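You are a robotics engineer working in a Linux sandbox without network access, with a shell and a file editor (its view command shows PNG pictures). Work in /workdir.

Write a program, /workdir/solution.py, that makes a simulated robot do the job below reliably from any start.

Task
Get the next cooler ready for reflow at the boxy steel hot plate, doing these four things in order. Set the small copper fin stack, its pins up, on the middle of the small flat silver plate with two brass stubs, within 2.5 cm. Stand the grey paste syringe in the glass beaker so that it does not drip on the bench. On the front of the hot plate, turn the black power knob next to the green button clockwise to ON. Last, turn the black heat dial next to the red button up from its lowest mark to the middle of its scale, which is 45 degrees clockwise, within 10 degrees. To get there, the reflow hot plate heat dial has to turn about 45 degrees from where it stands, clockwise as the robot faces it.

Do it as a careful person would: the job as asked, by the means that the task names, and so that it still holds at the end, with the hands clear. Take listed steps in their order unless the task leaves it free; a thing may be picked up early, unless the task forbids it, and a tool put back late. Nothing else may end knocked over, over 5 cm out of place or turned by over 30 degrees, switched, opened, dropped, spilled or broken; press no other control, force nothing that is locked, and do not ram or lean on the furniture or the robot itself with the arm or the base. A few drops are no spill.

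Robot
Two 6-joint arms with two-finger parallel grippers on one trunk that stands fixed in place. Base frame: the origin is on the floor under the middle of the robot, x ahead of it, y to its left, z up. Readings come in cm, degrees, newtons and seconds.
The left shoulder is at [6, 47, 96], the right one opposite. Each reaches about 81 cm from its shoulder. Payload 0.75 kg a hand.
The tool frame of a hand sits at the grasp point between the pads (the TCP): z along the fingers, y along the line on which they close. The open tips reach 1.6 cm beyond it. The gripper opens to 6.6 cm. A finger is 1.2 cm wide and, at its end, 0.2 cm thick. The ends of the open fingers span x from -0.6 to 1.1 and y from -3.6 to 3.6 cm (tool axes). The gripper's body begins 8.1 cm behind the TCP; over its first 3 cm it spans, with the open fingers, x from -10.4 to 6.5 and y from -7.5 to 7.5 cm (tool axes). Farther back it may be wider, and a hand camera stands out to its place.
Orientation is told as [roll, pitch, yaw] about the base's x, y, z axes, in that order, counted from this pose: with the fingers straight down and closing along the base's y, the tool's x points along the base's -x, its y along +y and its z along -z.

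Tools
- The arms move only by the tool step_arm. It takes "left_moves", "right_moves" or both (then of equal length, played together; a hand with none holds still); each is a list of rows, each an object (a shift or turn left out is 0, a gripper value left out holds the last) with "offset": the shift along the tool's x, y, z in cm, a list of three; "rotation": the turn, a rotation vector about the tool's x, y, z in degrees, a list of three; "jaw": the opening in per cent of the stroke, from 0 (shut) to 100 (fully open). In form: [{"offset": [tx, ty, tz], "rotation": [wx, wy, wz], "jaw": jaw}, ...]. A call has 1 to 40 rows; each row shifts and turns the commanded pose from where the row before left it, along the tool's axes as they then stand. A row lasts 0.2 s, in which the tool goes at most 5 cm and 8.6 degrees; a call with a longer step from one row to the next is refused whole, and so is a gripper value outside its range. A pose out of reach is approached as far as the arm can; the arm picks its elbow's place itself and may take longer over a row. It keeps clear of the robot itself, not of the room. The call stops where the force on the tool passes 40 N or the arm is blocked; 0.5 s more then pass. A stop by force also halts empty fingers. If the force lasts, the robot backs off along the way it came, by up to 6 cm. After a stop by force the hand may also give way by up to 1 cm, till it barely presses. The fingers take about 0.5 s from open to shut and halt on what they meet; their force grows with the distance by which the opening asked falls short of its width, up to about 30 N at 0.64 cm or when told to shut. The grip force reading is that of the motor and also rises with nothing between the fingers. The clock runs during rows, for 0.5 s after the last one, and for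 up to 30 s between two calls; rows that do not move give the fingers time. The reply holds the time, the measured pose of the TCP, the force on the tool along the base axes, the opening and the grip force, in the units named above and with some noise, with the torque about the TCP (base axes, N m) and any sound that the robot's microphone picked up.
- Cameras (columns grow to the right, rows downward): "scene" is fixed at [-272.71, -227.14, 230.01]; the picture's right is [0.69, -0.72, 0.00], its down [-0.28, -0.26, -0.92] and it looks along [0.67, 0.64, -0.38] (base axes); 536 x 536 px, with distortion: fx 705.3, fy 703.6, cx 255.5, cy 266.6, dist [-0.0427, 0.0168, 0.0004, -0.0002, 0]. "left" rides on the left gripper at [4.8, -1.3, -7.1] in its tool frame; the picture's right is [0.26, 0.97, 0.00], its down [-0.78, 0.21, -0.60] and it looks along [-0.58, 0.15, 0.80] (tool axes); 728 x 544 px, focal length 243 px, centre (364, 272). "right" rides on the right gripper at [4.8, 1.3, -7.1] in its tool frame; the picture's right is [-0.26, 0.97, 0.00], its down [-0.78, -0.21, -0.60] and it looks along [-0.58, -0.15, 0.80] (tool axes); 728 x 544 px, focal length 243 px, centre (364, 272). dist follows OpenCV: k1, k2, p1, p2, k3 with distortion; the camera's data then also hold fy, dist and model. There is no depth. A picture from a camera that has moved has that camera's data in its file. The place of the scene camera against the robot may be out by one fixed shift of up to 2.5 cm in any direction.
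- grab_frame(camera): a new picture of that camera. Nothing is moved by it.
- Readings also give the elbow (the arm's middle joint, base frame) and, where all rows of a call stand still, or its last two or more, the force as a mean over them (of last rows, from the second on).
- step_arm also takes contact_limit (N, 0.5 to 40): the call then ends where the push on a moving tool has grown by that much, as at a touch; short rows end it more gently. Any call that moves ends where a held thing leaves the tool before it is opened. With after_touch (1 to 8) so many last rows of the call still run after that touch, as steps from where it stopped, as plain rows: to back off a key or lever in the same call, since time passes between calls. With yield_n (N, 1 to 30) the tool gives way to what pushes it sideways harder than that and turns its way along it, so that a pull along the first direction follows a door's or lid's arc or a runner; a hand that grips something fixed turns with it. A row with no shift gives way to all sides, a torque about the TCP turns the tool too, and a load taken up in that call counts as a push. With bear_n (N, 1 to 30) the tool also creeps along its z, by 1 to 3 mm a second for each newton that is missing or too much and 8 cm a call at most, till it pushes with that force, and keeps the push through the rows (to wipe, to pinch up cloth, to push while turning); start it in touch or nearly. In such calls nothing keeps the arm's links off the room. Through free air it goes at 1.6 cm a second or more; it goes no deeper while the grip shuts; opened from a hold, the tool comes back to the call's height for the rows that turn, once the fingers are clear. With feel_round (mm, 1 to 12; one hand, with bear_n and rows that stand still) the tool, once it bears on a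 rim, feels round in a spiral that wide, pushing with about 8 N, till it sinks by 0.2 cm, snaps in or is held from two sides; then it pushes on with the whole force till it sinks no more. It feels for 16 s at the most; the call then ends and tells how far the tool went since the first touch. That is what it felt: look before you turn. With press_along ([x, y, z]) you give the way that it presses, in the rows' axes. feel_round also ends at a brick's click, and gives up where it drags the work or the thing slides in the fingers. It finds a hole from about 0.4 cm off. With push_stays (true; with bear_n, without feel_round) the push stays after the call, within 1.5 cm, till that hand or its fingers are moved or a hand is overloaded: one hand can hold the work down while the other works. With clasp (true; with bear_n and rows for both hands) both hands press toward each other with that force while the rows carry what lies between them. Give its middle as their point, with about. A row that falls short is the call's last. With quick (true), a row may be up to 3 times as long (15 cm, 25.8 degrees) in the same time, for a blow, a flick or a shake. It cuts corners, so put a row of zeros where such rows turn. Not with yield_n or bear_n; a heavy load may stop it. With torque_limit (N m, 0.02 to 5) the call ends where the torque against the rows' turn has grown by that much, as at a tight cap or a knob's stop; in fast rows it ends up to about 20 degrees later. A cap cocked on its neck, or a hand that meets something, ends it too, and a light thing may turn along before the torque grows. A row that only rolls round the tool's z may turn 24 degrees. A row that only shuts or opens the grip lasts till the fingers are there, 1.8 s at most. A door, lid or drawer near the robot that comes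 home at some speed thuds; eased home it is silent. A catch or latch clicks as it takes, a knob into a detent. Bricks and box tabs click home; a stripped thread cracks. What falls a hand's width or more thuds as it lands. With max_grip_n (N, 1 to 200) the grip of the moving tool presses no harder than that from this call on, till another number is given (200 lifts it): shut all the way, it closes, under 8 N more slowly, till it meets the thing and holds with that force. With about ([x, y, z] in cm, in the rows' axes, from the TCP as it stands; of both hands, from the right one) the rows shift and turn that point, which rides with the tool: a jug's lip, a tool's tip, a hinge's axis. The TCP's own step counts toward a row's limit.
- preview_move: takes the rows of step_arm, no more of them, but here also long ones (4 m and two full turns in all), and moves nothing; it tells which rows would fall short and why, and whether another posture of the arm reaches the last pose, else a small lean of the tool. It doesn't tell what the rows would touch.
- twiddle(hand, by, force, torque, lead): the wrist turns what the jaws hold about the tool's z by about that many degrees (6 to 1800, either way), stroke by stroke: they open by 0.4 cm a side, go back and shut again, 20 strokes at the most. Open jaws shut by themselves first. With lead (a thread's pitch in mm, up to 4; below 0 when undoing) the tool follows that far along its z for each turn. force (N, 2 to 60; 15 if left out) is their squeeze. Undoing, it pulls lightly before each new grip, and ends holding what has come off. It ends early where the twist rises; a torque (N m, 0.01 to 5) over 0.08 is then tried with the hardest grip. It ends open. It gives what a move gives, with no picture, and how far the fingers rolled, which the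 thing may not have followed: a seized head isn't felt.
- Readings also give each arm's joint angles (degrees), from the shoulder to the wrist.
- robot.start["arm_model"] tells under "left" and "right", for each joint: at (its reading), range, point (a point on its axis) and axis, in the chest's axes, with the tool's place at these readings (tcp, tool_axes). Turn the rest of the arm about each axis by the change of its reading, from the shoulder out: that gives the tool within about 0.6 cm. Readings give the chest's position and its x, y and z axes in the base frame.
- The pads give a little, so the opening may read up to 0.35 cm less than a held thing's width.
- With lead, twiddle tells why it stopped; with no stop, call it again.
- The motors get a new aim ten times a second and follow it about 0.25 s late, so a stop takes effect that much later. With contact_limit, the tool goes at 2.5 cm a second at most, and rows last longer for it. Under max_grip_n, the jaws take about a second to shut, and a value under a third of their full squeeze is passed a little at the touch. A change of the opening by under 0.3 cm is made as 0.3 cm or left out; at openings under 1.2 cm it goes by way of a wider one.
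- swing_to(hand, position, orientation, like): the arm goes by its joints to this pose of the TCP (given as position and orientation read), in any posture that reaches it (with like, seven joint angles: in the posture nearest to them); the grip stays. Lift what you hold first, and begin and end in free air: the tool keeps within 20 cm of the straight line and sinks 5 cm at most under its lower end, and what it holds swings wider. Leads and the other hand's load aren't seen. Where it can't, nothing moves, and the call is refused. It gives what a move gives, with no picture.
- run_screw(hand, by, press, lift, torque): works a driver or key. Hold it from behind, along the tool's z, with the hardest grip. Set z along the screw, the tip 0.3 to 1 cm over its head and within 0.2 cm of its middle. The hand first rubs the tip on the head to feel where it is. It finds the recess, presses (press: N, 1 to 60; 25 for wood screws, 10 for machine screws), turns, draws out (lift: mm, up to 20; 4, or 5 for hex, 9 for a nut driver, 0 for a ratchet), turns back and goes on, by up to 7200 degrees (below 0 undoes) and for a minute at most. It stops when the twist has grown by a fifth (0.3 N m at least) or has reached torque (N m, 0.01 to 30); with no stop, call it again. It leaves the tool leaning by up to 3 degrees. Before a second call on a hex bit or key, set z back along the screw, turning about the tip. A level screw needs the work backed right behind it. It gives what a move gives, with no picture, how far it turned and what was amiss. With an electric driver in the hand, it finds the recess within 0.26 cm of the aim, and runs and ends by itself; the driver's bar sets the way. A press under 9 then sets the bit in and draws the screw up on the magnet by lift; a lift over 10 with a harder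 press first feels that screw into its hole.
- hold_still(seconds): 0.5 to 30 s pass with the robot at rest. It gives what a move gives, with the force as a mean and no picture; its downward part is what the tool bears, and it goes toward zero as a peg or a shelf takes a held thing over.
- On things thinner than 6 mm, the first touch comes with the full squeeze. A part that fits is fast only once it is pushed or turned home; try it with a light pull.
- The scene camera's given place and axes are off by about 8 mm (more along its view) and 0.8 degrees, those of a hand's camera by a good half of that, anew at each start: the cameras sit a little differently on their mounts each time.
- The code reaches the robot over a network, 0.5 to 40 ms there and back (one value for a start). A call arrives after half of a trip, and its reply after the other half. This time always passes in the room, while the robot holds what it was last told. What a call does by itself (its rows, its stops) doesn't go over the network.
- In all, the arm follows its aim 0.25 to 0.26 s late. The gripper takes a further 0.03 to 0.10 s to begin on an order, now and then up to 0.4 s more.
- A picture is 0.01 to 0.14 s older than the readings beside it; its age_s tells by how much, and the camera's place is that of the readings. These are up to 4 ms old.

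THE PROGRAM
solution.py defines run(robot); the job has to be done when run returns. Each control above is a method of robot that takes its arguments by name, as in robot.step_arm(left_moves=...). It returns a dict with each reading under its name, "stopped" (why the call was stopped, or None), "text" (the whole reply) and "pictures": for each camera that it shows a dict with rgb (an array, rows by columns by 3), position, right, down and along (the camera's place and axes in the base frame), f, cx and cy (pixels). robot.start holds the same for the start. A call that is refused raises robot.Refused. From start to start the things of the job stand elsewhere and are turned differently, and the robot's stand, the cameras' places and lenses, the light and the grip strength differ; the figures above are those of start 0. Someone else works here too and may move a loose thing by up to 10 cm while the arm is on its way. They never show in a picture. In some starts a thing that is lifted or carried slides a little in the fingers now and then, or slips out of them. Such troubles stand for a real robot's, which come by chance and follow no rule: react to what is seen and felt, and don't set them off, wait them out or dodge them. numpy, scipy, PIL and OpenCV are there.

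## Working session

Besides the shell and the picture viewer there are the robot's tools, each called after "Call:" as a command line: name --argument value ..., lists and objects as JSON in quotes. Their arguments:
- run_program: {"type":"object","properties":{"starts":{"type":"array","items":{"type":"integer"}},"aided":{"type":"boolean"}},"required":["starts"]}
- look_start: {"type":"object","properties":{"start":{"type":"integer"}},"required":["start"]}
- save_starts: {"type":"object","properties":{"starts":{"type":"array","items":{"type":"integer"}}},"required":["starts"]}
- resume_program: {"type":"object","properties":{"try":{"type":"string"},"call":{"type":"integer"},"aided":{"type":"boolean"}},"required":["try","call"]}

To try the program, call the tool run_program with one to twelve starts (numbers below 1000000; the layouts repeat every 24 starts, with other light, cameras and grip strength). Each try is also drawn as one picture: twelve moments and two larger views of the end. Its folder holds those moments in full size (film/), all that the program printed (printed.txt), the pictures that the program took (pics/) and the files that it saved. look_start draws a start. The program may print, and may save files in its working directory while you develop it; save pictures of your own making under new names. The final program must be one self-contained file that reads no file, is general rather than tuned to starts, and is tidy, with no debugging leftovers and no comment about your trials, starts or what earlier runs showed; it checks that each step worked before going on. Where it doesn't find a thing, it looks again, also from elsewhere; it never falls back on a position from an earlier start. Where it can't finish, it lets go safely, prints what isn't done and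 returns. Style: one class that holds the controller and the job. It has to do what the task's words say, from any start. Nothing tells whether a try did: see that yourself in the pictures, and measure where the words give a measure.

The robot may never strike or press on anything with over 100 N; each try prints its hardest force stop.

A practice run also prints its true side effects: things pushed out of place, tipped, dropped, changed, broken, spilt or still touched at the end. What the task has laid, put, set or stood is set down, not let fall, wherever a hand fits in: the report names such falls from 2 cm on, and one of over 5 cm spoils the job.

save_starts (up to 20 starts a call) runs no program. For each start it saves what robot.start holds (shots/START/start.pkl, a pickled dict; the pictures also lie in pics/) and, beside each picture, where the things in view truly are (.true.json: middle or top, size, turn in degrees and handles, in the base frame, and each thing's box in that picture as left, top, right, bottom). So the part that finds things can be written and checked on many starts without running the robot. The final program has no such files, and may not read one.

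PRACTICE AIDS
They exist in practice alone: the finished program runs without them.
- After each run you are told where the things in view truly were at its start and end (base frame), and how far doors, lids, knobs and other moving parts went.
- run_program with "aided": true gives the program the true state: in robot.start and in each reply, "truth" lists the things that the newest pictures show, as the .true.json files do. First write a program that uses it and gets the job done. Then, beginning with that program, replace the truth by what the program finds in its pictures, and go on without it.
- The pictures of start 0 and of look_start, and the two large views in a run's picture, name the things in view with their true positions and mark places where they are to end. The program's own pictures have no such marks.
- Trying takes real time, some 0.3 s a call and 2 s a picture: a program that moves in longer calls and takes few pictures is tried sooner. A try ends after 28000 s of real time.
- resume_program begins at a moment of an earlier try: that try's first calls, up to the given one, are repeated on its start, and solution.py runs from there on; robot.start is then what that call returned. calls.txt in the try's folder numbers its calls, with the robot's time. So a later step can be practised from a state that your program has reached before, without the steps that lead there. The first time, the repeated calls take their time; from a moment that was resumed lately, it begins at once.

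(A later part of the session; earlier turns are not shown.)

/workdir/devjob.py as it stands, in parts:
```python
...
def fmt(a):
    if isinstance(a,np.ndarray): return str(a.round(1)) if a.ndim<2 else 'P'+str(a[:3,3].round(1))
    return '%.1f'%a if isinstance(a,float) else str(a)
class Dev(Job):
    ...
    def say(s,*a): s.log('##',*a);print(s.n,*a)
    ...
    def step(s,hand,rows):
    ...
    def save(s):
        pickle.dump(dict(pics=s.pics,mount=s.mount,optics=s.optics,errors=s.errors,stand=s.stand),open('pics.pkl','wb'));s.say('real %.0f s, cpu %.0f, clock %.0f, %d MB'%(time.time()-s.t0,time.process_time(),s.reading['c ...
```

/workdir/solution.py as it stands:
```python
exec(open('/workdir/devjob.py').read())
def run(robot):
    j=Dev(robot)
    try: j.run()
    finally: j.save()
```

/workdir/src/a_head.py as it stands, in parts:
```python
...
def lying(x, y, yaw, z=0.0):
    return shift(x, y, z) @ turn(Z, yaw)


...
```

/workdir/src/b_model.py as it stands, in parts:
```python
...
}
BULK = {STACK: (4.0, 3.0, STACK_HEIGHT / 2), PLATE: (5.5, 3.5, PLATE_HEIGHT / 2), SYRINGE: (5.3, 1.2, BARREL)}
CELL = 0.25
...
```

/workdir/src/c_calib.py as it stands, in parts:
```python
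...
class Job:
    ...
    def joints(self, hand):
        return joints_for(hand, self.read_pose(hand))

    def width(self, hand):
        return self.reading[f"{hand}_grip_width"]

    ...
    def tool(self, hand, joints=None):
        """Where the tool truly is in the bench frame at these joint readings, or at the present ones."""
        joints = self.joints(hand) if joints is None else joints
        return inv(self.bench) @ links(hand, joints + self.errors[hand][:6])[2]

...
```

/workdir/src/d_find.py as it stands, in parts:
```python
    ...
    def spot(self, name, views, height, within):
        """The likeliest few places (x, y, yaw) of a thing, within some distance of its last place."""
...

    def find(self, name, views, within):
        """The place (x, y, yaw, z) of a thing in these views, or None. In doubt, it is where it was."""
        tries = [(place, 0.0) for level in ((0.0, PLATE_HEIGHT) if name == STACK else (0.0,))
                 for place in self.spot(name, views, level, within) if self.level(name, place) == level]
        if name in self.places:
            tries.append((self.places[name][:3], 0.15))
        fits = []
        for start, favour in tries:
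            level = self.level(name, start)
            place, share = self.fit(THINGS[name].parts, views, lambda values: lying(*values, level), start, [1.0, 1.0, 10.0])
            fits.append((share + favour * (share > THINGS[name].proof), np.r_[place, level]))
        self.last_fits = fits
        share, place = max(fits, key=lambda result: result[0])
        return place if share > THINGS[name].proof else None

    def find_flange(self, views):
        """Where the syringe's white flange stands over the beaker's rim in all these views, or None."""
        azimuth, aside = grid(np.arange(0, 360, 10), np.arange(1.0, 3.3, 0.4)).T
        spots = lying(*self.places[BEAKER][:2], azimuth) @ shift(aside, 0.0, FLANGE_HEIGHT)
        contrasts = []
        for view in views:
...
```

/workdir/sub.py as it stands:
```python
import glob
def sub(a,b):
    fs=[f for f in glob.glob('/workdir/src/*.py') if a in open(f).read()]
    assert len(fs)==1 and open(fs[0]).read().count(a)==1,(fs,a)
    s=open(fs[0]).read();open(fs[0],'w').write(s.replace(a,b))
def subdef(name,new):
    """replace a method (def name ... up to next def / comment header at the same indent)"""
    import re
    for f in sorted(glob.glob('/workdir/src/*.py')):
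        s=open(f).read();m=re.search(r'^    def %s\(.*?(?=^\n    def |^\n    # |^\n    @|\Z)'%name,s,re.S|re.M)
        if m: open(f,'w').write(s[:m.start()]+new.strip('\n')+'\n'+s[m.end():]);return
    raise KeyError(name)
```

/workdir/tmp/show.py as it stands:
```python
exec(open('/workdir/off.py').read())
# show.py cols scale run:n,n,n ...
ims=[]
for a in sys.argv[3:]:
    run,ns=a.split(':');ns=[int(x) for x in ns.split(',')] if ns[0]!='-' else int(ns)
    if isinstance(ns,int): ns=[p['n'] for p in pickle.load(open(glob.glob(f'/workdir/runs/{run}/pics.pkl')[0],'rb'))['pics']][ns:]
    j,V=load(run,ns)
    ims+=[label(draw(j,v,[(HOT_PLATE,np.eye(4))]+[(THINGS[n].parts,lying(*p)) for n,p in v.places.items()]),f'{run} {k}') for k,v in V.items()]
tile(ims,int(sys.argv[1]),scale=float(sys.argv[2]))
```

```bash
cd /workdir; cat > tmp/t47.py <<'E'
import glob,re
for f in sorted(glob.glob('runs/0[12][1278]_*/log.txt')):
    if '011' in f or '012' in f: continue
    L=[l for l in open(f) if re.match(r'\d+ find cold',l)]
    out=[]
    for l in L:
        sh=eval(l[l.rindex('['):]);n=l.split()[0];nv=len(eval(l[l.index('['):l.index(']')+1]))
        out.append('%s(%d):%.2f/%.2f'%(n,nv,sh[-1] if len(sh)>5 else max(sh),sorted(sh[:5])[-2]))
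    print(f[5:-8],*out)
E
python3 tmp/t47.py
```

```text
017_start10 46(3):0.94/0.27 75(1):1.10/0.14 88(1):0.96/0.25
017_start11 46(3):0.98/0.31 68(1):1.13/0.41 81(1):0.88/0.51
017_start3 46(3):0.96/0.24 68(1):1.14/0.23 81(1):1.12/0.08
017_start5 46(3):0.90/0.37 63(1):1.15/0.11 77(1):1.01/0.25
017_start6 46(3):0.93/0.25 66(1):1.06/0.24 81(1):0.99/0.17
017_start7 46(3):0.93/0.41 65(1):1.09/0.34 80(1):0.81/0.41
017_start8 29(3):0.98/0.33 45(1):1.10/0.19 61(1):1.09/0.19
017_start9 46(3):0.94/0.25 65(1):1.06/0.17 83(1):1.05/0.46
018_start13 46(3):0.76/0.35 64(1):1.13/0.29 78(1):0.99/0.32
018_start14 46(3):0.95/0.32 90(1):1.15/0.49 107(1):0.96/0.45
018_start16 46(3):0.87/0.28 64(1):1.11/0.46 84(1):0.99/0.23
018_start17 46(3):0.88/0.28 65(1):1.06/0.18 82(1):0.86/0.34
018_start18 46(3):0.88/0.35 114(1):1.01/0.15 132(1):1.15/0.22
018_start20 46(3):0.97/0.44 65(1):1.15/0.60 78(1):0.96/0.30
018_start22 46(3):0.83/0.29 65(1):1.12/0.53 82(1):0.89/0.17
018_start23 46(3):0.93/0.29
018_start28 46(3):0.95/0.21 88(1):1.13/0.34 101(1):1.09/0.30
018_start33 46(3):0.95/0.30 69(1):1.07/0.21 86(1):0.99/0.28
021_start23 46(3):0.92/0.32 136(1):1.14/0.55
021_start26 46(3):0.84/0.33 97(1):0.61/0.23 100(2):0.93/0.54 115(1):0.92/0.32
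021_start27 46(3):0.93/0.31 66(1):1.08/0.36 79(1):1.14/0.17
021_start29 46(3):0.97/0.37 65(1):1.10/0.13 78(1):1.02/0.36
021_start30 46(3):0.95/0.26 66(1):1.06/0.25 81(1):0.95/0.17
021_start31 46(3):0.93/0.42 124(1):1.15/0.55 140(1):1.08/0.58
021_start32 29(3):0.97/0.34 45(1):1.15/0.11 59(1):1.14/0.13
021_start34 46(3):0.96/0.42 63(1):1.10/0.12 79(1):0.94/0.21
021_start35 46(3):0.97/0.33 66(1):0.98/0.21 84(1):0.84/0.39
021_start36 46(3):0.92/0.41 103(1):1.12/0.32 121(1):0.56/0.56 129(2):0.88/0.45
021_start39 46(3):0.91/0.34 96(1):1.15/0.54 113(1):1.01/0.18
021_start43 46(3):0.84/0.35 129(1):1.06/0.51 143(1):0.94/0.20
022_start23 46(3):0.95/0.28 125(1):1.11/0.46 142(1):0.98/0.19
022_start26 46(3):0.87/0.44 106(1):0.46/0.27 109(2):0.83/0.59 125(1):0.89/0.38
022_start27 46(3):0.93/0.29 68(1):1.01/0.13 81(1):1.11/0.15
022_start29 46(3):0.97/0.34 66(1):1.09/0.51 81(1):1.04/0.30
022_start34 46(3):0.96/0.41 65(1):1.08/0.18 80(1):0.81/0.21
022_start35 46(3):0.95/0.33 64(1):1.01/0.22 79(1):0.84/0.35
022_start36 46(3):0.91/0.38 65(1):1.12/0.42 81(1):0.98/0.56
022_start37 46(3):0.66/0.26 64(1):0.82/0.47 77(1):0.56/0.27 83(2):1.13/0.33
```

```bash
cd /workdir; cat > tmp/t48.py <<'E'
import glob,re,numpy as np,collections
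R=collections.defaultdict(list)
for f in sorted(glob.glob('runs/0[12][0-9]_*/log.txt')):
    if int(f[5:8])<17: continue
    first=set()
    for l in open(f):
        m=re.match(r'(\d+) find (fin stack|cold plate|syringe|beaker) (\[.*?\])',l)
        if not m: continue
        sh=eval(l[l.rindex('['):]);k=m[2];best=max(sh)
        kind='first' if k not in first else 'later';first.add(k)
        R[k,kind].append((round(best-(.15 if kind=='later' and sh[-1]==best and 'None' not in l else 0),2),f[5:-8],m[1]))
for k,v in sorted(R.items()):
    v.sort();print(k,len(v),'median',v[len(v)//2][0],'lowest',[f'{a} {b}:{c}' for a,b,c in v[:5]])
E
python3 tmp/t48.py; grep -h '## flange' runs/0[12]*/log.txt | awk '{print $0}' | sed 's/.*] \(0\.[0-9]*\) true.*/\1/' | sort | head -8 | cut -c1-100 | tr '\n' ' '
```

```text
('beaker', 'first') 39 median 0.79 lowest ['0.64 018_start22:46', '0.66 018_start13:46', '0.7 018_start17:46', '0.7 021_start36:46', '0.71 017_start10:46']
('beaker', 'later') 73 median 0.86 lowest ['0.61 022_start27:101', '0.65 017_start3:97', '0.65 021_start27:97', '0.68 021_start29:120', '0.68 022_start34:99']
('cold plate', 'first') 38 median 0.93 lowest ['0.66 022_start37:46', '0.76 018_start13:46', '0.83 018_start22:46', '0.84 021_start26:46', '0.84 021_start43:46']
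('cold plate', 'later') 77 median 0.91 lowest ['0.46 022_start26:106', '0.56 021_start36:121', '0.56 022_start37:77', '0.61 021_start26:97', '0.66 017_start7:80']
('fin stack', 'first') 38 median 0.83 lowest ['0.67 018_start13:46', '0.7 018_start28:46', '0.71 021_start26:46', '0.73 017_start3:46', '0.73 021_start32:29']
('fin stack', 'later') 115 median 0.96 lowest ['0.55 022_start37:83', '0.61 018_start14:107', '0.68 021_start36:50', '0.71 018_start18:97', '0.72 018_start16:84']
('syringe', 'first') 39 median 0.89 lowest ['0.59 022_start26:46', '0.76 017_start5:46', '0.81 017_start10:46', '0.85 021_start23:46', '0.86 018_start17:46']
('syringe', 'later') 39 median 0.94 lowest ['0.62 021_start27:82', '0.64 022_start27:84', '0.69 021_start32:62', '0.72 021_start43:147', '0.78 017_start9:86']
0.39 0.44 0.46 0.47 0.48 0.48 0.49 0.49 
```

```bash
cd /workdir; cat > tmp/e7.py <<'E'
from sub import *
subdef('find','''
    def find(self, name, views, within):
        """The place (x, y, yaw, z) of a thing in these views, or None. In doubt, it is where it was."""
        def tried(start):
            level = self.level(name, start)
            place, share = self.fit(thing.parts, views, lambda values: lying(*values, level), start, [1.0, 1.0, 10.0])
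            return share, np.r_[place, level]

        thing = THINGS[name]
        fits = [tried(place) for level in ((0.0, PLATE_HEIGHT) if name == STACK else (0.0,))
                for place in self.spot(name, views, level, within) if self.level(name, place) == level]
        if name in self.places:
            share, place = tried(self.places[name][:3])
            if name == PLATE and STACK in self.places and self.places[STACK][3] > 0:
                share /= UNCOVERED
            fits.append((share + 0.15 * (share > thing.proof), place))
        self.last_fits = fits
        share, place = max(fits, key=lambda result: result[0])
        return place if share > thing.proof else None
''')
sub('''BULK = {''','''UNCOVERED = 0.75  # the share of the plate's outline that shows with the stack on it
BULK = {''')
E
PYTHONPATH=. python3 tmp/e7.py
cat > tmp/sol_fault.py <<'E'
exec(open('/workdir/devjob.py').read())
class Faulty(Dev):
    def arm(s):
        k=int(os.getcwd().split('start')[-1]) if 'start' in os.getcwd() else 0
        s.faults={STACK:['peek','travel',None][k%3],SYRINGE:['lift','travel','lift','peek'][k%4]};s.say('faults',s.faults)
    def drop(s,hand,when):
        if s.held[hand] is not None and s.faults.get(s.watch)==when:
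            s.faults[s.watch]=None;s.say('FAULT',s.watch,when,fmt(s.tool(hand)))
            s.robot.step_arm(**{hand+'_moves':[{'jaw':min(100,(s.width(hand)+1.)/6.6*100)},{}]});s.n+=1;s.step(hand,[{'jaw':0},{},{}])
    def lift(s,hand,pose):
        super().lift(hand,pose);s.drop(hand,'lift')
    def peek(s,name,hand,*a):
        v=super().peek(name,hand,*a);s.drop(hand,'peek');return v
    def drive(s,hand,path,pace,**k):
        if s.held[hand] is not None and pace==1.6 and s.faults.get(s.watch)=='travel':
            super().drive(hand,[s.joints(hand)*.7+path[0]*.3],pace);s.drop(hand,'travel')
        return super().drive(hand,path,pace,**k)
    def turn_knob(s,*a,**k): pass
def run(robot):
    j=Faulty(robot);j.arm()
    try: j.run()
    finally: j.save()
E
cp tmp/sol_fault.py solution.py
```

```text
(no output)
```

Call:
run_program --starts '[38,40,41,42,44,45,46,51]' --aided true

```text
start 38: the program ran to its end; ended at 358 s after 201 calls; force stops 0; side effects: none; picture: runs/023_start38/film.png
truly, at the start (base frame, cm): pasted fin stack middle [51.8, -12.9, 86.1], turned -69.0 degrees; dull cold plate middle [40.1, 13.7, 85.7], turned -130.0 degrees; paste syringe middle [36.5, -1.1, 85.9], turned -57.0 degrees; glass beaker middle [35.3, -15.7, 89.7], turned -156.0 degrees; reflow hot plate power switch middle [56.8, 4.8, 89.8], turned to 0.0 degrees (shut 0.0, open 90.0); reflow hot plate heat dial middle [56.8, -15.8, 91.0], turned to 0.0 degrees (shut 0.0, open 90.0); reflow hot plate start button middle [57.4, -2.7, 89.8], slid to -0.0 (shut 0.0, open 0.4); contact thermometer middle [42.5, -33.5, 86.2], turned 70.0 degrees; reflow hot plate stop button middle [57.4, -8.4, 89.8], slid to -0.0 (shut 0.0, open 0.4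)
truly, at the end (base frame, cm): pasted fin stack middle [40.2, 14.6, 87.5], turned -131.0 degrees; dull cold plate middle [40.1, 13.7, 85.7], turned -130.0 degrees; paste syringe middle [34.7, -15.0, 90.7], turned -57.0 degrees; glass beaker middle [35.3, -15.7, 89.7], turned -156.0 degrees; reflow hot plate power switch middle [56.8, 4.8, 89.8], turned to 0.0 degrees (shut 0.0, open 90.0); reflow hot plate heat dial middle [56.8, -15.8, 91.0], turned to 0.0 degrees (shut 0.0, open 90.0); new filter cartridge middle [45.0, 52.0, 87.0], turned -87.0 degrees; contact thermometer middle [42.5, -33.5, 86.2], turned 70.0 degrees; fume extractor filter door middle [63.2, 49.5, 100.6], turned to 0.0 degrees (shut 0.0, open 110.0); fume extractor power switch middle [62.8, 56.0, 91.0], turned to 0.0 degrees (shut 0.0, open 90.0)
truly, parts that move: reflow hot plate power switch turns from 0 (shut) to 90 (open) degrees: 0 at the start, 0 to 0 on the way, 0 at the end; reflow hot plate heat dial turns from 0 (shut) to 90 (open) degrees: 0 at the start, 0 to 0 on the way, 0 at the end; reflow hot plate start button slides from 0 (shut) to 4 (open) mm: -0 at the start, -0 to -0 on the way, -0 at the end; reflow hot plate stop button slides from 0 (shut) to 4 (open) mm: -0 at the start, -0 to -0 on the way, -0 at the end; fume extractor filter door turns from 0 (shut) to 110 (open) degrees: 0 at the start, 0 to 0 on the way, 0 at the end; fume extractor power switch turns from 0 (shut) to 90 (open) degrees: 0 at the start, 0 to 0 on the way, 0 at the end; soldering bench solder drawer slides from 0 (shut) to 384 (open) mm: 0 at the start, 0 to 0 on the way, 0 at the end
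0 faults {'fin stack': None, 'syringe': 'lift'}
46 drag right P[-4.9  4.9  0. ]
59 moved fin stack [-6.4 -7.6  1.1] [-8.4 -5.4  1.1] hand P[-8.4 -5.2  4.1]
69 plan fin stack left 30 None 0.9
87 in-hand jump fin stack [ 0.1  0.  -0.1] [ 0.4 -0.1  0.6] z 8.3
97 in-hand jump fin stack [ 0.3 -0.   0.4] [-0.1 -0.  -0.2] z 3.6
107 stack off by 0.5
107 plan syringe right 86 None 3.3
126 FAULT syringe lift P[-23.6   7.1   5.5]
128 in-hand jump syringe [ 0.3  0.2 -0.2] [-0.5 -1.7  4.5] z 6.0
128 SLIP syringe P[-23.6   7.2   6. ]
134 fell to [-19.    5.3   0.9 -58.   90. ]
141 flange None 0.03 true [-19.    5.3   0.9 -58.   90. ]
148 flange None 0.02 true [-19.    5.3   0.9 -58.   90. ]
155 plan syringe right 58 None 3.4
200 flange [-24.2  -8.3  10.7] 0.56 true [-23.2 -10.    5.7 -57.   90. ]
201 real 479 s, cpu 103, clock 358, 283 MB

start 40: the program ran to its end; ended at 359 s after 208 calls; force stops 0; side effects: none; picture: runs/023_start40/film.png
truly, at the start (base frame, cm): pasted fin stack middle [48.9, -1.7, 86.1], turned 134.0 degrees; dull cold plate middle [42.8, 12.0, 85.7], turned -147.0 degrees; paste syringe middle [33.3, -6.0, 85.9], turned -174.0 degrees; glass beaker middle [33.6, -19.5, 89.7], turned 112.0 degrees; force stand middle [-148.1, -17.8, 97.5], turned -90.0 degrees; reflow hot plate power switch middle [56.8, 4.8, 89.8], turned to 0.0 degrees (shut 0.0, open 90.0); reflow hot plate heat dial middle [56.8, -15.8, 91.0], turned to 0.0 degrees (shut 0.0, open 90.0); contact thermometer middle [46.8, -28.6, 86.2], turned 70.0 degrees; reflow hot plate stop button middle [57.3, -8.4, 89.8], slid to -0.0 (shut 0.0, open 0.4); reflow hot plate start button middle [57.3, -2.8, 89.8], slid to -0.0 (shut 0.0, open 0.4)
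truly, at the end (base frame, cm): pasted fin stack middle [43.5, 12.5, 87.5], turned -147.0 degrees; dull cold plate middle [42.8, 12.0, 85.7], turned -147.0 degrees; paste syringe middle [34.3, -19.8, 90.7], turned 139.0 degrees; glass beaker middle [33.6, -19.5, 89.7], turned 112.0 degrees; force stand middle [-148.1, -17.8, 97.5], turned -90.0 degrees; reflow hot plate power switch middle [56.8, 4.8, 89.8], turned to 0.0 degrees (shut 0.0, open 90.0); reflow hot plate heat dial middle [56.8, -15.8, 91.0], turned to 0.0 degrees (shut 0.0, open 90.0); new filter cartridge middle [45.0, 52.0, 87.0], turned -87.0 degrees; contact thermometer middle [46.8, -28.6, 86.2], turned 70.0 degrees; fume extractor filter door middle [63.2, 49.5, 100.6], turned to 0.0 degrees (shut 0.0, open 110.0); fume extractor power switch middle [62.8, 56.0, 91.0], turned to 0.0 degrees (shut 0.0, open 90.0)
truly, parts that move: reflow hot plate power switch turns from 0 (shut) to 90 (open) degrees: 0 at the start, 0 to 0 on the way, 0 at the end; reflow hot plate heat dial turns from 0 (shut) to 90 (open) degrees: 0 at the start, 0 to 0 on the way, 0 at the end; reflow hot plate stop button slides from 0 (shut) to 4 (open) mm: -0 at the start, -0 to -0 on the way, -0 at the end; reflow hot plate start button slides from 0 (shut) to 4 (open) mm: -0 at the start, -0 to -0 on the way, -0 at the end; fume extractor filter door turns from 0 (shut) to 110 (open) degrees: 0 at the start, 0 to 0 on the way, 0 at the end; fume extractor power switch turns from 0 (shut) to 90 (open) degrees: 0 at the start, 0 to 0 on the way, 0 at the end; soldering bench solder drawer slides from 0 (shut) to 384 (open) mm: 0 at the start, 0 to 0 on the way, 0 at the end
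0 faults {'fin stack': 'travel', 'syringe': 'lift'}
46 plan fin stack left 27 None 0.6
67 FAULT fin stack travel P[-12.5   6.    6.9]
69 in-hand jump fin stack [ 0.  -0.2 -0.1] [1.1 0.6 4.5] z 7.1
69 SLIP fin stack P[-12.6   6.2   7.1]
75 fell to [-13.    5.5   1.1 151.    0. ]
82 plan fin stack left 9 None 0.4
114 find fin stack 1 [-13.7  18.   33.3   1.4] true [ -14.4   17.5    2.5 -147.     0. ] 0.89
114 stack off by 0.1
114 plan syringe right 84 None 2.8
134 FAULT syringe lift P[-21.   -0.6   4.7]
136 in-hand jump syringe [ 0.1 -0.1  0.1] [-0.7 -0.8  3.5] z 5.1
136 SLIP syringe P[-21.   -0.6   5.1]
142 fell to [ -24.6   -1.7    0.9 -171.     0. ]
148 flange None 0.02 true [ -24.6   -1.7    0.9 -171.     0. ]
156 flange None 0.04 true [ -24.6   -1.7    0.9 -171.     0. ]
164 plan syringe right 84 None 2.8
207 flange [-23.  -16.   10.7] 0.62 true [-23.6 -14.8   5.7 139.   74. ]
208 real 496 s, cpu 101, clock 359, 285 MB

start 41: the program ran to its end; ended at 280 s after 171 calls; force stops 0; side effects: none; picture: runs/023_start41/film.png
truly, at the start (base frame, cm): pasted fin stack middle [54.5, -17.6, 86.1], turned 162.0 degrees; dull cold plate middle [46.9, 8.5, 85.7], turned 173.0 degrees; paste syringe middle [36.4, -18.6, 85.9], turned 49.0 degrees; glass beaker middle [40.0, -30.8, 89.7], turned 90.0 degrees; force stand middle [-143.1, -22.8, 97.5], turned -90.0 degrees; reflow hot plate power switch middle [61.8, -0.2, 89.8], turned to 0.0 degrees (shut 0.0, open 90.0); reflow hot plate heat dial middle [61.8, -20.8, 91.0], turned to 0.0 degrees (shut 0.0, open 90.0); contact thermometer middle [47.5, -43.2, 86.2], turned 70.0 degrees; reflow hot plate stop button middle [62.3, -13.4, 89.8], slid to -0.0 (shut 0.0, open 0.4); reflow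 hot plate start button middle [62.3, -7.8, 89.8], slid to -0.0 (shut 0.0, open 0.4)
truly, at the end (base frame, cm): pasted fin stack middle [47.3, 8.0, 87.5], turned -142.0 degrees; dull cold plate middle [46.9, 8.5, 85.7], turned 173.0 degrees; paste syringe middle [40.3, -31.4, 90.7], turned 100.0 degrees; glass beaker middle [40.0, -30.8, 89.7], turned 90.0 degrees; force stand middle [-143.1, -22.8, 97.5], turned -90.0 degrees; reflow hot plate power switch middle [61.8, -0.2, 89.8], turned to 0.0 degrees (shut 0.0, open 90.0); reflow hot plate heat dial middle [61.8, -20.8, 91.0], turned to 0.0 degrees (shut 0.0, open 90.0); contact thermometer middle [47.5, -43.2, 86.2], turned 70.0 degrees; new filter cartridge middle [50.0, 47.0, 87.0], turned -87.0 degrees; fume extractor filter door middle [68.2, 44.5, 100.6], turned to 0.0 degrees (shut 0.0, open 110.0)
truly, parts that move: reflow hot plate power switch turns from 0 (shut) to 90 (open) degrees: 0 at the start, 0 to 0 on the way, 0 at the end; reflow hot plate heat dial turns from 0 (shut) to 90 (open) degrees: 0 at the start, 0 to 0 on the way, 0 at the end; reflow hot plate stop button slides from 0 (shut) to 4 (open) mm: -0 at the start, -0 to -0 on the way, -0 at the end; reflow hot plate start button slides from 0 (shut) to 4 (open) mm: -0 at the start, -0 to -0 on the way, -0 at the end; fume extractor filter door turns from 0 (shut) to 110 (open) degrees: 0 at the start, 0 to 0 on the way, 0 at the end; soldering bench solder drawer slides from 0 (shut) to 384 (open) mm: 0 at the start, 0 to 0 on the way, 0 at the end; soldering bench fins drawer slides from 0 (shut) to 384 (open) mm: 0 at the start, 0 to 0 on the way, 0 at the end
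0 faults {'fin stack': None, 'syringe': 'travel'}
46 plan fin stack right 33 None 2.3
83 stack off by 0.6
83 plan syringe right 253 None 4.8
99 FAULT syringe travel P[-25.1 -11.2   9.9]
101 in-hand jump syringe [ 0.2 -0.1 -0.2] [-0.5  0.5  7.7] z 10.0
101 SLIP syringe P[-25.1 -11.2  10. ]
108 fell to [-22.7  -9.2   0.9  17.   90. ]
114 flange None 0.03 true [-22.7  -9.2   0.9  17.   90. ]
120 flange None 0.03 true [-22.7  -9.2   0.9  17.   90. ]
126 plan syringe right 85 None 3.5
170 flange [-22.2 -21.1  10.7] 0.60 true [-22.6 -21.4   5.7 100.   90. ]
171 real 405 s, cpu 86, clock 280, 285 MB

start 42: the program ran to its end; ended at 247 s after 125 calls; force stops 0; side effects: none; picture: runs/023_start42/film.png
truly, at the start (base frame, cm): pasted fin stack middle [54.2, 1.7, 86.1], turned -69.0 degrees; dull cold plate middle [39.2, 8.9, 85.7], turned 19.0 degrees; paste syringe middle [43.7, -5.6, 85.9], turned 139.0 degrees; glass beaker middle [34.0, -25.6, 89.7], turned 103.0 degrees; reflow hot plate power switch middle [56.8, 4.8, 89.8], turned to 0.0 degrees (shut 0.0, open 90.0); reflow hot plate heat dial middle [56.8, -15.8, 91.0], turned to 0.0 degrees (shut 0.0, open 90.0); reflow hot plate stop button middle [57.3, -8.4, 89.8], slid to -0.0 (shut 0.0, open 0.4); reflow hot plate start button middle [57.3, -2.8, 89.8], slid to -0.0 (shut 0.0, open 0.4); contact thermometer middle [50.1, -28.6, 86.2], turned 70.0 degrees
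truly, at the end (base frame, cm): pasted fin stack middle [40.1, 2.4, 87.8], turned -43.0 degrees; dull cold plate middle [39.2, 8.9, 85.7], turned 19.0 degrees; paste syringe middle [43.7, -5.7, 85.9], turned 139.0 degrees; glass beaker middle [34.0, -25.6, 89.7], turned 103.0 degrees; reflow hot plate power switch middle [56.8, 4.8, 89.8], turned to 0.0 degrees (shut 0.0, open 90.0); reflow hot plate heat dial middle [56.8, -15.8, 91.0], turned to 0.0 degrees (shut 0.0, open 90.0); new filter cartridge middle [45.0, 52.0, 87.0], turned -87.0 degrees; fume extractor filter door middle [63.2, 49.5, 100.6], turned to 0.0 degrees (shut 0.0, open 110.0); contact thermometer middle [50.1, -28.6, 86.2], turned 70.0 degrees; fume extractor power switch middle [62.8, 56.0, 91.0], turned to 0.0 degrees (shut 0.0, open 90.0)
truly, parts that move: reflow hot plate power switch turns from 0 (shut) to 90 (open) degrees: 0 at the start, 0 to 0 on the way, 0 at the end; reflow hot plate heat dial turns from 0 (shut) to 90 (open) degrees: 0 at the start, 0 to 0 on the way, 0 at the end; reflow hot plate stop button slides from 0 (shut) to 4 (open) mm: -0 at the start, -0 to -0 on the way, -0 at the end; reflow hot plate start button slides from 0 (shut) to 4 (open) mm: -0 at the start, -0 to -0 on the way, -0 at the end; fume extractor filter door turns from 0 (shut) to 110 (open) degrees: 0 at the start, 0 to 0 on the way, 0 at the end; fume extractor power switch turns from 0 (shut) to 90 (open) degrees: 0 at the start, 0 to 0 on the way, 0 at the end; soldering bench solder drawer slides from 0 (shut) to 384 (open) mm: 0 at the start, 0 to 0 on the way, 0 at the end
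0 faults {'fin stack': 'peek', 'syringe': 'lift'}
46 drag left P[-7.  0.  0.]
68 plan fin stack left 27 None 0.4
85 in-hand jump fin stack [-0.1 -0.2 -0.2] [1.3 1.3 5.2] z 9.6
85 STOP stopped in row 13 (left hand): the held thing left P[-17.    7.8   9.6]
85 SLIP fin stack P[-17.    7.8   9.6]
91 fell to [-17.8   7.4   2.8 -43.    4. ]
98 find fin stack 2 None true [-17.8   7.4   2.8 -43.    4. ] 0.40
102 find fin stack 3 None true [-17.8   7.4   2.8 -43.    4. ] 0.31
113 find fin stack 3 None true [-17.8   7.4   2.8 -43.    4. ] 0.37
113 find fin stack 6 None true [-17.8   7.4   2.8 -43.    4. ] 0.26
124 find fin stack 3 None true [-17.8   7.4   2.8 -43.    4. ] 0.29
124 find fin stack 9 None true [-17.8   7.4   2.8 -43.    4. ] 0.23
Stopped: the fin stack cannot be found. Not done: set the fin stack on the plate; stand the syringe in the beaker; turn the power on; turn the heat dial to the middle of its scale.
125 real 378 s, cpu 88, clock 247, 252 MB

start 44: the program ran to its end; ended at 319 s after 173 calls; force stops 0; side effects: none; picture: runs/023_start44/film.png
truly, at the start (base frame, cm): pasted fin stack middle [55.8, -3.5, 86.1], turned 108.0 degrees; dull cold plate middle [53.4, 12.0, 85.7], turned 129.0 degrees; paste syringe middle [41.4, 4.5, 85.9], turned -47.0 degrees; glass beaker middle [42.0, -13.7, 89.7], turned 81.0 degrees; reflow hot plate power switch middle [61.8, 9.8, 89.8], turned to 0.0 degrees (shut 0.0, open 90.0); reflow hot plate heat dial middle [61.8, -10.8, 91.0], turned to 0.0 degrees (shut 0.0, open 90.0); reflow hot plate stop button middle [62.3, -3.4, 89.8], slid to -0.0 (shut 0.0, open 0.4); reflow hot plate start button middle [62.3, 2.2, 89.8], slid to -0.0 (shut 0.0, open 0.4); contact thermometer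 middle [47.5, -33.7, 86.2], turned 70.0 degrees
truly, at the end (base frame, cm): pasted fin stack middle [54.3, 10.9, 87.5], turned 115.0 degrees; dull cold plate middle [53.4, 12.0, 85.7], turned 129.0 degrees; paste syringe middle [42.1, -14.2, 90.7], turned 99.0 degrees; glass beaker middle [42.0, -13.5, 89.7], turned 81.0 degrees; reflow hot plate power switch middle [61.8, 9.8, 89.8], turned to 0.0 degrees (shut 0.0, open 90.0); reflow hot plate heat dial middle [61.8, -10.8, 91.0], turned to 0.0 degrees (shut 0.0, open 90.0); contact thermometer middle [47.5, -33.7, 86.2], turned 70.0 degrees; new filter cartridge middle [50.0, 57.0, 87.0], turned -87.0 degrees; fume extractor filter door middle [68.2, 54.5, 100.6], turned to 0.0 degrees (shut 0.0, open 110.0)
truly, parts that move: reflow hot plate power switch turns from 0 (shut) to 90 (open) degrees: 0 at the start, 0 to 0 on the way, 0 at the end; reflow hot plate heat dial turns from 0 (shut) to 90 (open) degrees: 0 at the start, 0 to 0 on the way, 0 at the end; reflow hot plate stop button slides from 0 (shut) to 4 (open) mm: -0 at the start, -0 to -0 on the way, -0 at the end; reflow hot plate start button slides from 0 (shut) to 4 (open) mm: -0 at the start, -0 to -0 on the way, -0 at the end; fume extractor filter door turns from 0 (shut) to 110 (open) degrees: 0 at the start, 0 to 0 on the way, 0 at the end; soldering bench solder drawer slides from 0 (shut) to 384 (open) mm: 0 at the start, 0 to 0 on the way, 0 at the end
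0 faults {'fin stack': None, 'syringe': 'lift'}
46 plan fin stack left 33 None 3.8
82 stack off by 0.5
82 plan syringe left 280 None 3.8
96 FAULT syringe lift P[-23.5   6.8   5.3]
98 in-hand jump syringe [-0.  -0.   0.1] [ 0.8 -0.1  3.8] z 5.6
98 SLIP syringe P[-23.4   6.8   5.6]
104 fell to [-21.5   4.5   0.9 -49.    0. ]
111 flange None 0.02 true [-21.5   4.5   0.9 -49.    0. ]
119 flange None 0.05 true [-21.5   4.5   0.9 -49.    0. ]
127 plan syringe left 280 None 3.7
172 flange [-20.5 -15.8  10.7] 0.66 true [-20.8 -14.2   5.7  99.   72. ]
173 real 444 s, cpu 95, clock 319, 283 MB

start 45: the program ran to its end; ended at 258 s after 132 calls; force stops 0; side effects: pasted fins on the floor; pasted fins was dropped, not set down; picture: runs/023_start45/film.png
truly, at the start (base frame, cm): pasted fin stack middle [57.2, -7.8, 86.1], turned 151.0 degrees; dull cold plate middle [46.2, 10.1, 85.7], turned 151.0 degrees; paste syringe middle [38.5, -16.6, 85.9], turned 144.0 degrees; glass beaker middle [52.2, -22.1, 89.7], turned -168.0 degrees; force stand middle [-143.1, -22.8, 97.5], turned -90.0 degrees; reflow hot plate power switch middle [61.8, -0.2, 89.8], turned to 0.0 degrees (shut 0.0, open 90.0); reflow hot plate heat dial middle [61.8, -20.8, 91.0], turned to 0.0 degrees (shut 0.0, open 90.0); contact thermometer middle [47.5, -40.1, 86.2], turned 70.0 degrees; reflow hot plate stop button middle [62.3, -13.4, 89.8], slid to -0.0 (shut 0.0, open 0.4); reflow hot plate start button middle [62.3, -7.8, 89.8], slid to -0.0 (shut 0.0, open 0.4)
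truly, at the end (base frame, cm): dull cold plate middle [46.2, 10.1, 85.7], turned 151.0 degrees; paste syringe middle [38.5, -16.6, 85.9], turned 144.0 degrees; glass beaker middle [52.2, -22.1, 89.7], turned -168.0 degrees; force stand middle [-143.1, -22.8, 97.5], turned -90.0 degrees; reflow hot plate power switch middle [61.8, -0.2, 89.8], turned to 0.0 degrees (shut 0.0, open 90.0); reflow hot plate heat dial middle [61.8, -20.8, 91.0], turned to 0.0 degrees (shut 0.0, open 90.0); contact thermometer middle [47.5, -40.1, 86.2], turned 70.0 degrees; new filter cartridge middle [50.0, 47.0, 87.0], turned -87.0 degrees; fume extractor filter door middle [68.2, 44.5, 100.6], turned to 0.0 degrees (shut 0.0, open 110.0)
truly, parts that move: reflow hot plate power switch turns from 0 (shut) to 90 (open) degrees: 0 at the start, 0 to 0 on the way, 0 at the end; reflow hot plate heat dial turns from 0 (shut) to 90 (open) degrees: 0 at the start, 0 to 0 on the way, 0 at the end; reflow hot plate stop button slides from 0 (shut) to 4 (open) mm: -0 at the start, -0 to -0 on the way, -0 at the end; reflow hot plate start button slides from 0 (shut) to 4 (open) mm: -0 at the start, -0 to -0 on the way, -0 at the end; fume extractor filter door turns from 0 (shut) to 110 (open) degrees: 0 at the start, 0 to 0 on the way, 0 at the end; soldering bench solder drawer slides from 0 (shut) to 384 (open) mm: 0 at the start, 0 to 0 on the way, 0 at the end; fume extractor power switch turns from 0 (shut) to 90 (open) degrees: 0 at the start, 0 to 0 on the way, 0 at the end
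0 faults {'fin stack': 'peek', 'syringe': 'travel'}
46 drag right P[-12.   0.   0.]
73 plan fin stack left 30 None 1.4
92 FAULT fin stack peek P[-25.5  22.6   8.5]
94 in-hand jump fin stack [ 0.2 -0.1  0.1] [ 11.8  70.7 100.9] z 8.4
94 SLIP fin stack P[-25.5  22.6   8.4]
100 fell to [-51.8 102.7 -83.9 101.    0. ]
106 find fin stack 2 None true [-51.8 102.7 -83.9 101.    0. ] 0.31
110 find fin stack 3 None true [-51.8 102.7 -83.9 101.    0. ] 0.23
120 find fin stack 3 None true [-51.8 102.7 -83.9 101.    0. ] 0.22
120 find fin stack 6 None true [-51.8 102.7 -83.9 101.    0. ] 0.20
131 find fin stack 3 None true [-51.8 102.7 -83.9 101.    0. ] 0.23
131 find fin stack 9 None true [-51.8 102.7 -83.9 101.    0. ] 0.38
Stopped: the fin stack cannot be found. Not done: set the fin stack on the plate; stand the syringe in the beaker; turn the power on; turn the heat dial to the middle of its scale.
132 real 379 s, cpu 84, clock 258, 254 MB

start 46: the program ran to its end; ended at 379 s after 209 calls; force stops 0; side effects: none; picture: runs/023_start46/film.png
truly, at the start (base frame, cm): pasted fin stack middle [55.8, 14.8, 86.1], turned 174.0 degrees; dull cold plate middle [47.5, 28.7, 85.7], turned 74.0 degrees; paste syringe middle [38.6, 11.2, 85.9], turned 84.0 degrees; glass beaker middle [37.4, -11.9, 89.7], turned -171.0 degrees; force stand middle [-143.1, -2.8, 97.5], turned -90.0 degrees; reflow hot plate power switch middle [61.8, 19.8, 89.8], turned to 0.0 degrees (shut 0.0, open 90.0); reflow hot plate heat dial middle [61.8, -0.8, 91.0], turned to 0.0 degrees (shut 0.0, open 90.0)
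truly, at the end (base frame, cm): pasted fin stack middle [47.3, 27.6, 87.5], turned -106.0 degrees; dull cold plate middle [47.5, 28.7, 85.7], turned 74.0 degrees; paste syringe middle [38.0, -11.0, 90.7], turned -160.0 degrees; glass beaker middle [37.7, -11.3, 89.7], turned -172.0 degrees; force stand middle [-143.1, -2.8, 97.5], turned -90.0 degrees; reflow hot plate power switch middle [61.8, 19.8, 89.8], turned to 0.0 degrees (shut 0.0, open 90.0); reflow hot plate heat dial middle [61.8, -0.8, 91.0], turned to 0.0 degrees (shut 0.0, open 90.0); new filter cartridge middle [50.0, 67.0, 87.0], turned -87.0 degrees
truly, parts that move: reflow hot plate power switch turns from 0 (shut) to 90 (open) degrees: 0 at the start, 0 to 0 on the way, 0 at the end; reflow hot plate heat dial turns from 0 (shut) to 90 (open) degrees: 0 at the start, 0 to 0 on the way, 0 at the end; reflow hot plate start button slides from 0 (shut) to 4 (open) mm: -0 at the start, -0 to -0 on the way, -0 at the end; reflow hot plate stop button slides from 0 (shut) to 4 (open) mm: -0 at the start, -0 to -0 on the way, -0 at the end; fume extractor filter door turns from 0 (shut) to 110 (open) degrees: 0 at the start, 0 to 0 on the way, 0 at the end; fume extractor fan turns from 0 (shut) to 360 (open) degrees: 0 at the start, 0 to 0 on the way, 0 at the end; fume extractor power switch turns from 0 (shut) to 90 (open) degrees: 0 at the start, 0 to 0 on the way, 0 at the end; soldering bench solder drawer slides from 0 (shut) to 384 (open) mm: 0 at the start, 0 to 0 on the way, 0 at the end
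0 faults {'fin stack': 'travel', 'syringe': 'lift'}
46 plan fin stack left 0 None 0.2
64 FAULT fin stack travel P[-7.7  4.6  7.9]
66 in-hand jump fin stack [ 0.  -0.1  0. ] [-1.  -0.1  5.6] z 7.9
66 SLIP fin stack P[-7.8  4.6  7.9]
72 fell to [ -7.    4.6   1.1 174.    0. ]
80 plan fin stack left 18 None 0.2
118 stack off by 0.2
118 plan syringe left 84 None 2.8
134 FAULT syringe lift P[-24.8  -2.6   5.1]
136 in-hand jump syringe [0.  0.  0.2] [-0.5 -0.1  3.9] z 5.5
136 SLIP syringe P[-24.7  -2.7   5.5]
143 fell to [-24.3   1.2   0.9  82.    0. ]
150 flange None 0.04 true [-24.3   1.2   0.9  82.    0. ]
158 flange None 0.05 true [-24.3   1.2   0.9  82.    0. ]
165 plan syringe left 84 None 2.8
197 moved beaker [-25.5 -21.9   4.7] [-25.2 -21.3   4.7] hand P[-24.9 -20.3  11.9]
208 flange [-24.7 -20.7  10.7] 0.63 true [ -24.9  -21.     5.7 -160.    90. ]
209 real 516 s, cpu 116, clock 379, 284 MB

start 51: the program ran to its end; ended at 211 s after 106 calls; force stops 0; side effects: pasted fins on the floor; pasted fins was dropped, not set down; picture: runs/023_start51/film.png
truly, at the start (base frame, cm): pasted fin stack middle [51.8, -3.8, 86.1], turned 134.0 degrees; dull cold plate middle [44.1, 20.8, 85.7], turned 15.0 degrees; paste syringe middle [32.8, 2.9, 85.9], turned 100.0 degrees; glass beaker middle [31.4, -12.9, 89.7], turned 86.0 degrees; reflow hot plate power switch middle [56.8, 14.8, 89.8], turned to 0.0 degrees (shut 0.0, open 90.0); reflow hot plate heat dial middle [56.8, -5.8, 91.0], turned to 0.0 degrees (shut 0.0, open 90.0); contact thermometer middle [42.5, -27.1, 86.2], turned 70.0 degrees; reflow hot plate start button middle [57.3, 7.2, 89.8], slid to -0.0 (shut 0.0, open 0.4); reflow hot plate stop button middle [57.3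, 1.6, 89.8], slid to -0.0 (shut 0.0, open 0.4)
truly, at the end (base frame, cm): dull cold plate middle [44.1, 20.8, 85.7], turned 15.0 degrees; paste syringe middle [32.8, 2.9, 85.9], turned 100.0 degrees; glass beaker middle [31.4, -12.9, 89.7], turned 86.0 degrees; reflow hot plate power switch middle [56.8, 14.8, 89.8], turned to 0.0 degrees (shut 0.0, open 90.0); reflow hot plate heat dial middle [56.8, -5.8, 91.0], turned to 0.0 degrees (shut 0.0, open 90.0); contact thermometer middle [42.5, -27.1, 86.2], turned 70.0 degrees; new filter cartridge middle [45.0, 62.0, 87.0], turned -87.0 degrees; fume extractor filter door middle [63.2, 59.5, 100.6], turned to 0.0 degrees (shut 0.0, open 110.0)
truly, parts that move: reflow hot plate power switch turns from 0 (shut) to 90 (open) degrees: 0 at the start, 0 to 0 on the way, 0 at the end; reflow hot plate heat dial turns from 0 (shut) to 90 (open) degrees: 0 at the start, 0 to 0 on the way, 0 at the end; reflow hot plate start button slides from 0 (shut) to 4 (open) mm: -0 at the start, -0 to -0 on the way, -0 at the end; reflow hot plate stop button slides from 0 (shut) to 4 (open) mm: -0 at the start, -0 to -0 on the way, -0 at the end; fume extractor filter door turns from 0 (shut) to 110 (open) degrees: 0 at the start, 0 to 0 on the way, 0 at the end; soldering bench solder drawer slides from 0 (shut) to 384 (open) mm: 0 at the start, 0 to 0 on the way, 0 at the end; soldering bench fins drawer slides from 0 (shut) to 384 (open) mm: 0 at the start, 0 to 0 on the way, 0 at the end; fume extractor power switch turns from 0 (shut) to 90 (open) degrees: 0 at the start, 0 to 0 on the way, 0 at the end
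0 faults {'fin stack': 'peek', 'syringe': 'peek'}
46 plan fin stack left 30 None 0.8
64 in-hand jump fin stack [ 0.1 -0.  -0. ] [0.3 0.  0.4] z 8.5
66 FAULT fin stack peek P[-24.1  12.4   8.4]
68 in-hand jump fin stack [ 0.3 -0.   0.5] [-36.8  -7.7  83.5] z 8.4
68 SLIP fin stack P[-24.2  12.4   8.4]
74 fell to [-16.4   5.9 -83.9  25.    0. ]
80 find fin stack 2 None true [-16.4   5.9 -83.9  25.    0. ] 0.18
84 find fin stack 3 None true [-16.4   5.9 -83.9  25.    0. ] 0.17
94 find fin stack 3 None true [-16.4   5.9 -83.9  25.    0. ] 0.19
94 find fin stack 6 None true [-16.4   5.9 -83.9  25.    0. ] 0.22
105 find fin stack 3 None true [-16.4   5.9 -83.9  25.    0. ] 0.33
105 find fin stack 9 None true [-16.4   5.9 -83.9  25.    0. ] 0.24
Stopped: the fin stack cannot be found. Not done: set the fin stack on the plate; stand the syringe in the beaker; turn the power on; turn the heat dial to the middle of its scale.
106 real 327 s, cpu 77, clock 211, 254 MB
```

```bash
cd /workdir; grep -h 'snap' runs/023_start42/log.txt | awk '{printf $1" "}'; echo; grep -h 'snap' runs/023_start51/log.txt | awk '{printf $1" "}'; grep -h '^6[46] left\|^92 left' runs/023_start51/log.txt runs/023_start45/log.txt | cut -c1-120;  python3 tmp/show.py 3 .7 023_start42:94,98,102 023_start51:66,80 023_start45:92
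```

```text
5 8 11 14 17 20 24 27 30 33 36 39 43 46 49 68 71 94 98 102 106 109 113 117 121 124 
5 8 11 14 17 20 24 27 30 33 36 39 43 46 49 66 77 80 84 87 91 94 98 101 105 64 left 27 p [-24.1   12.41   8.49] z [-0.32 -0.1  -0.94] q [38.8 18.  92.1 18.2 78.8 54.8] F [2.1, -2.6, 4.6] M 0.15 w 
92 left 7 p [-12.63  31.34  25.67] z [-0.07 -0.25 -0.96] q [  7.3   8.9  71.1  17.3  99.  -90.7] F [18.6, -2.6, 9.3] M 0
```

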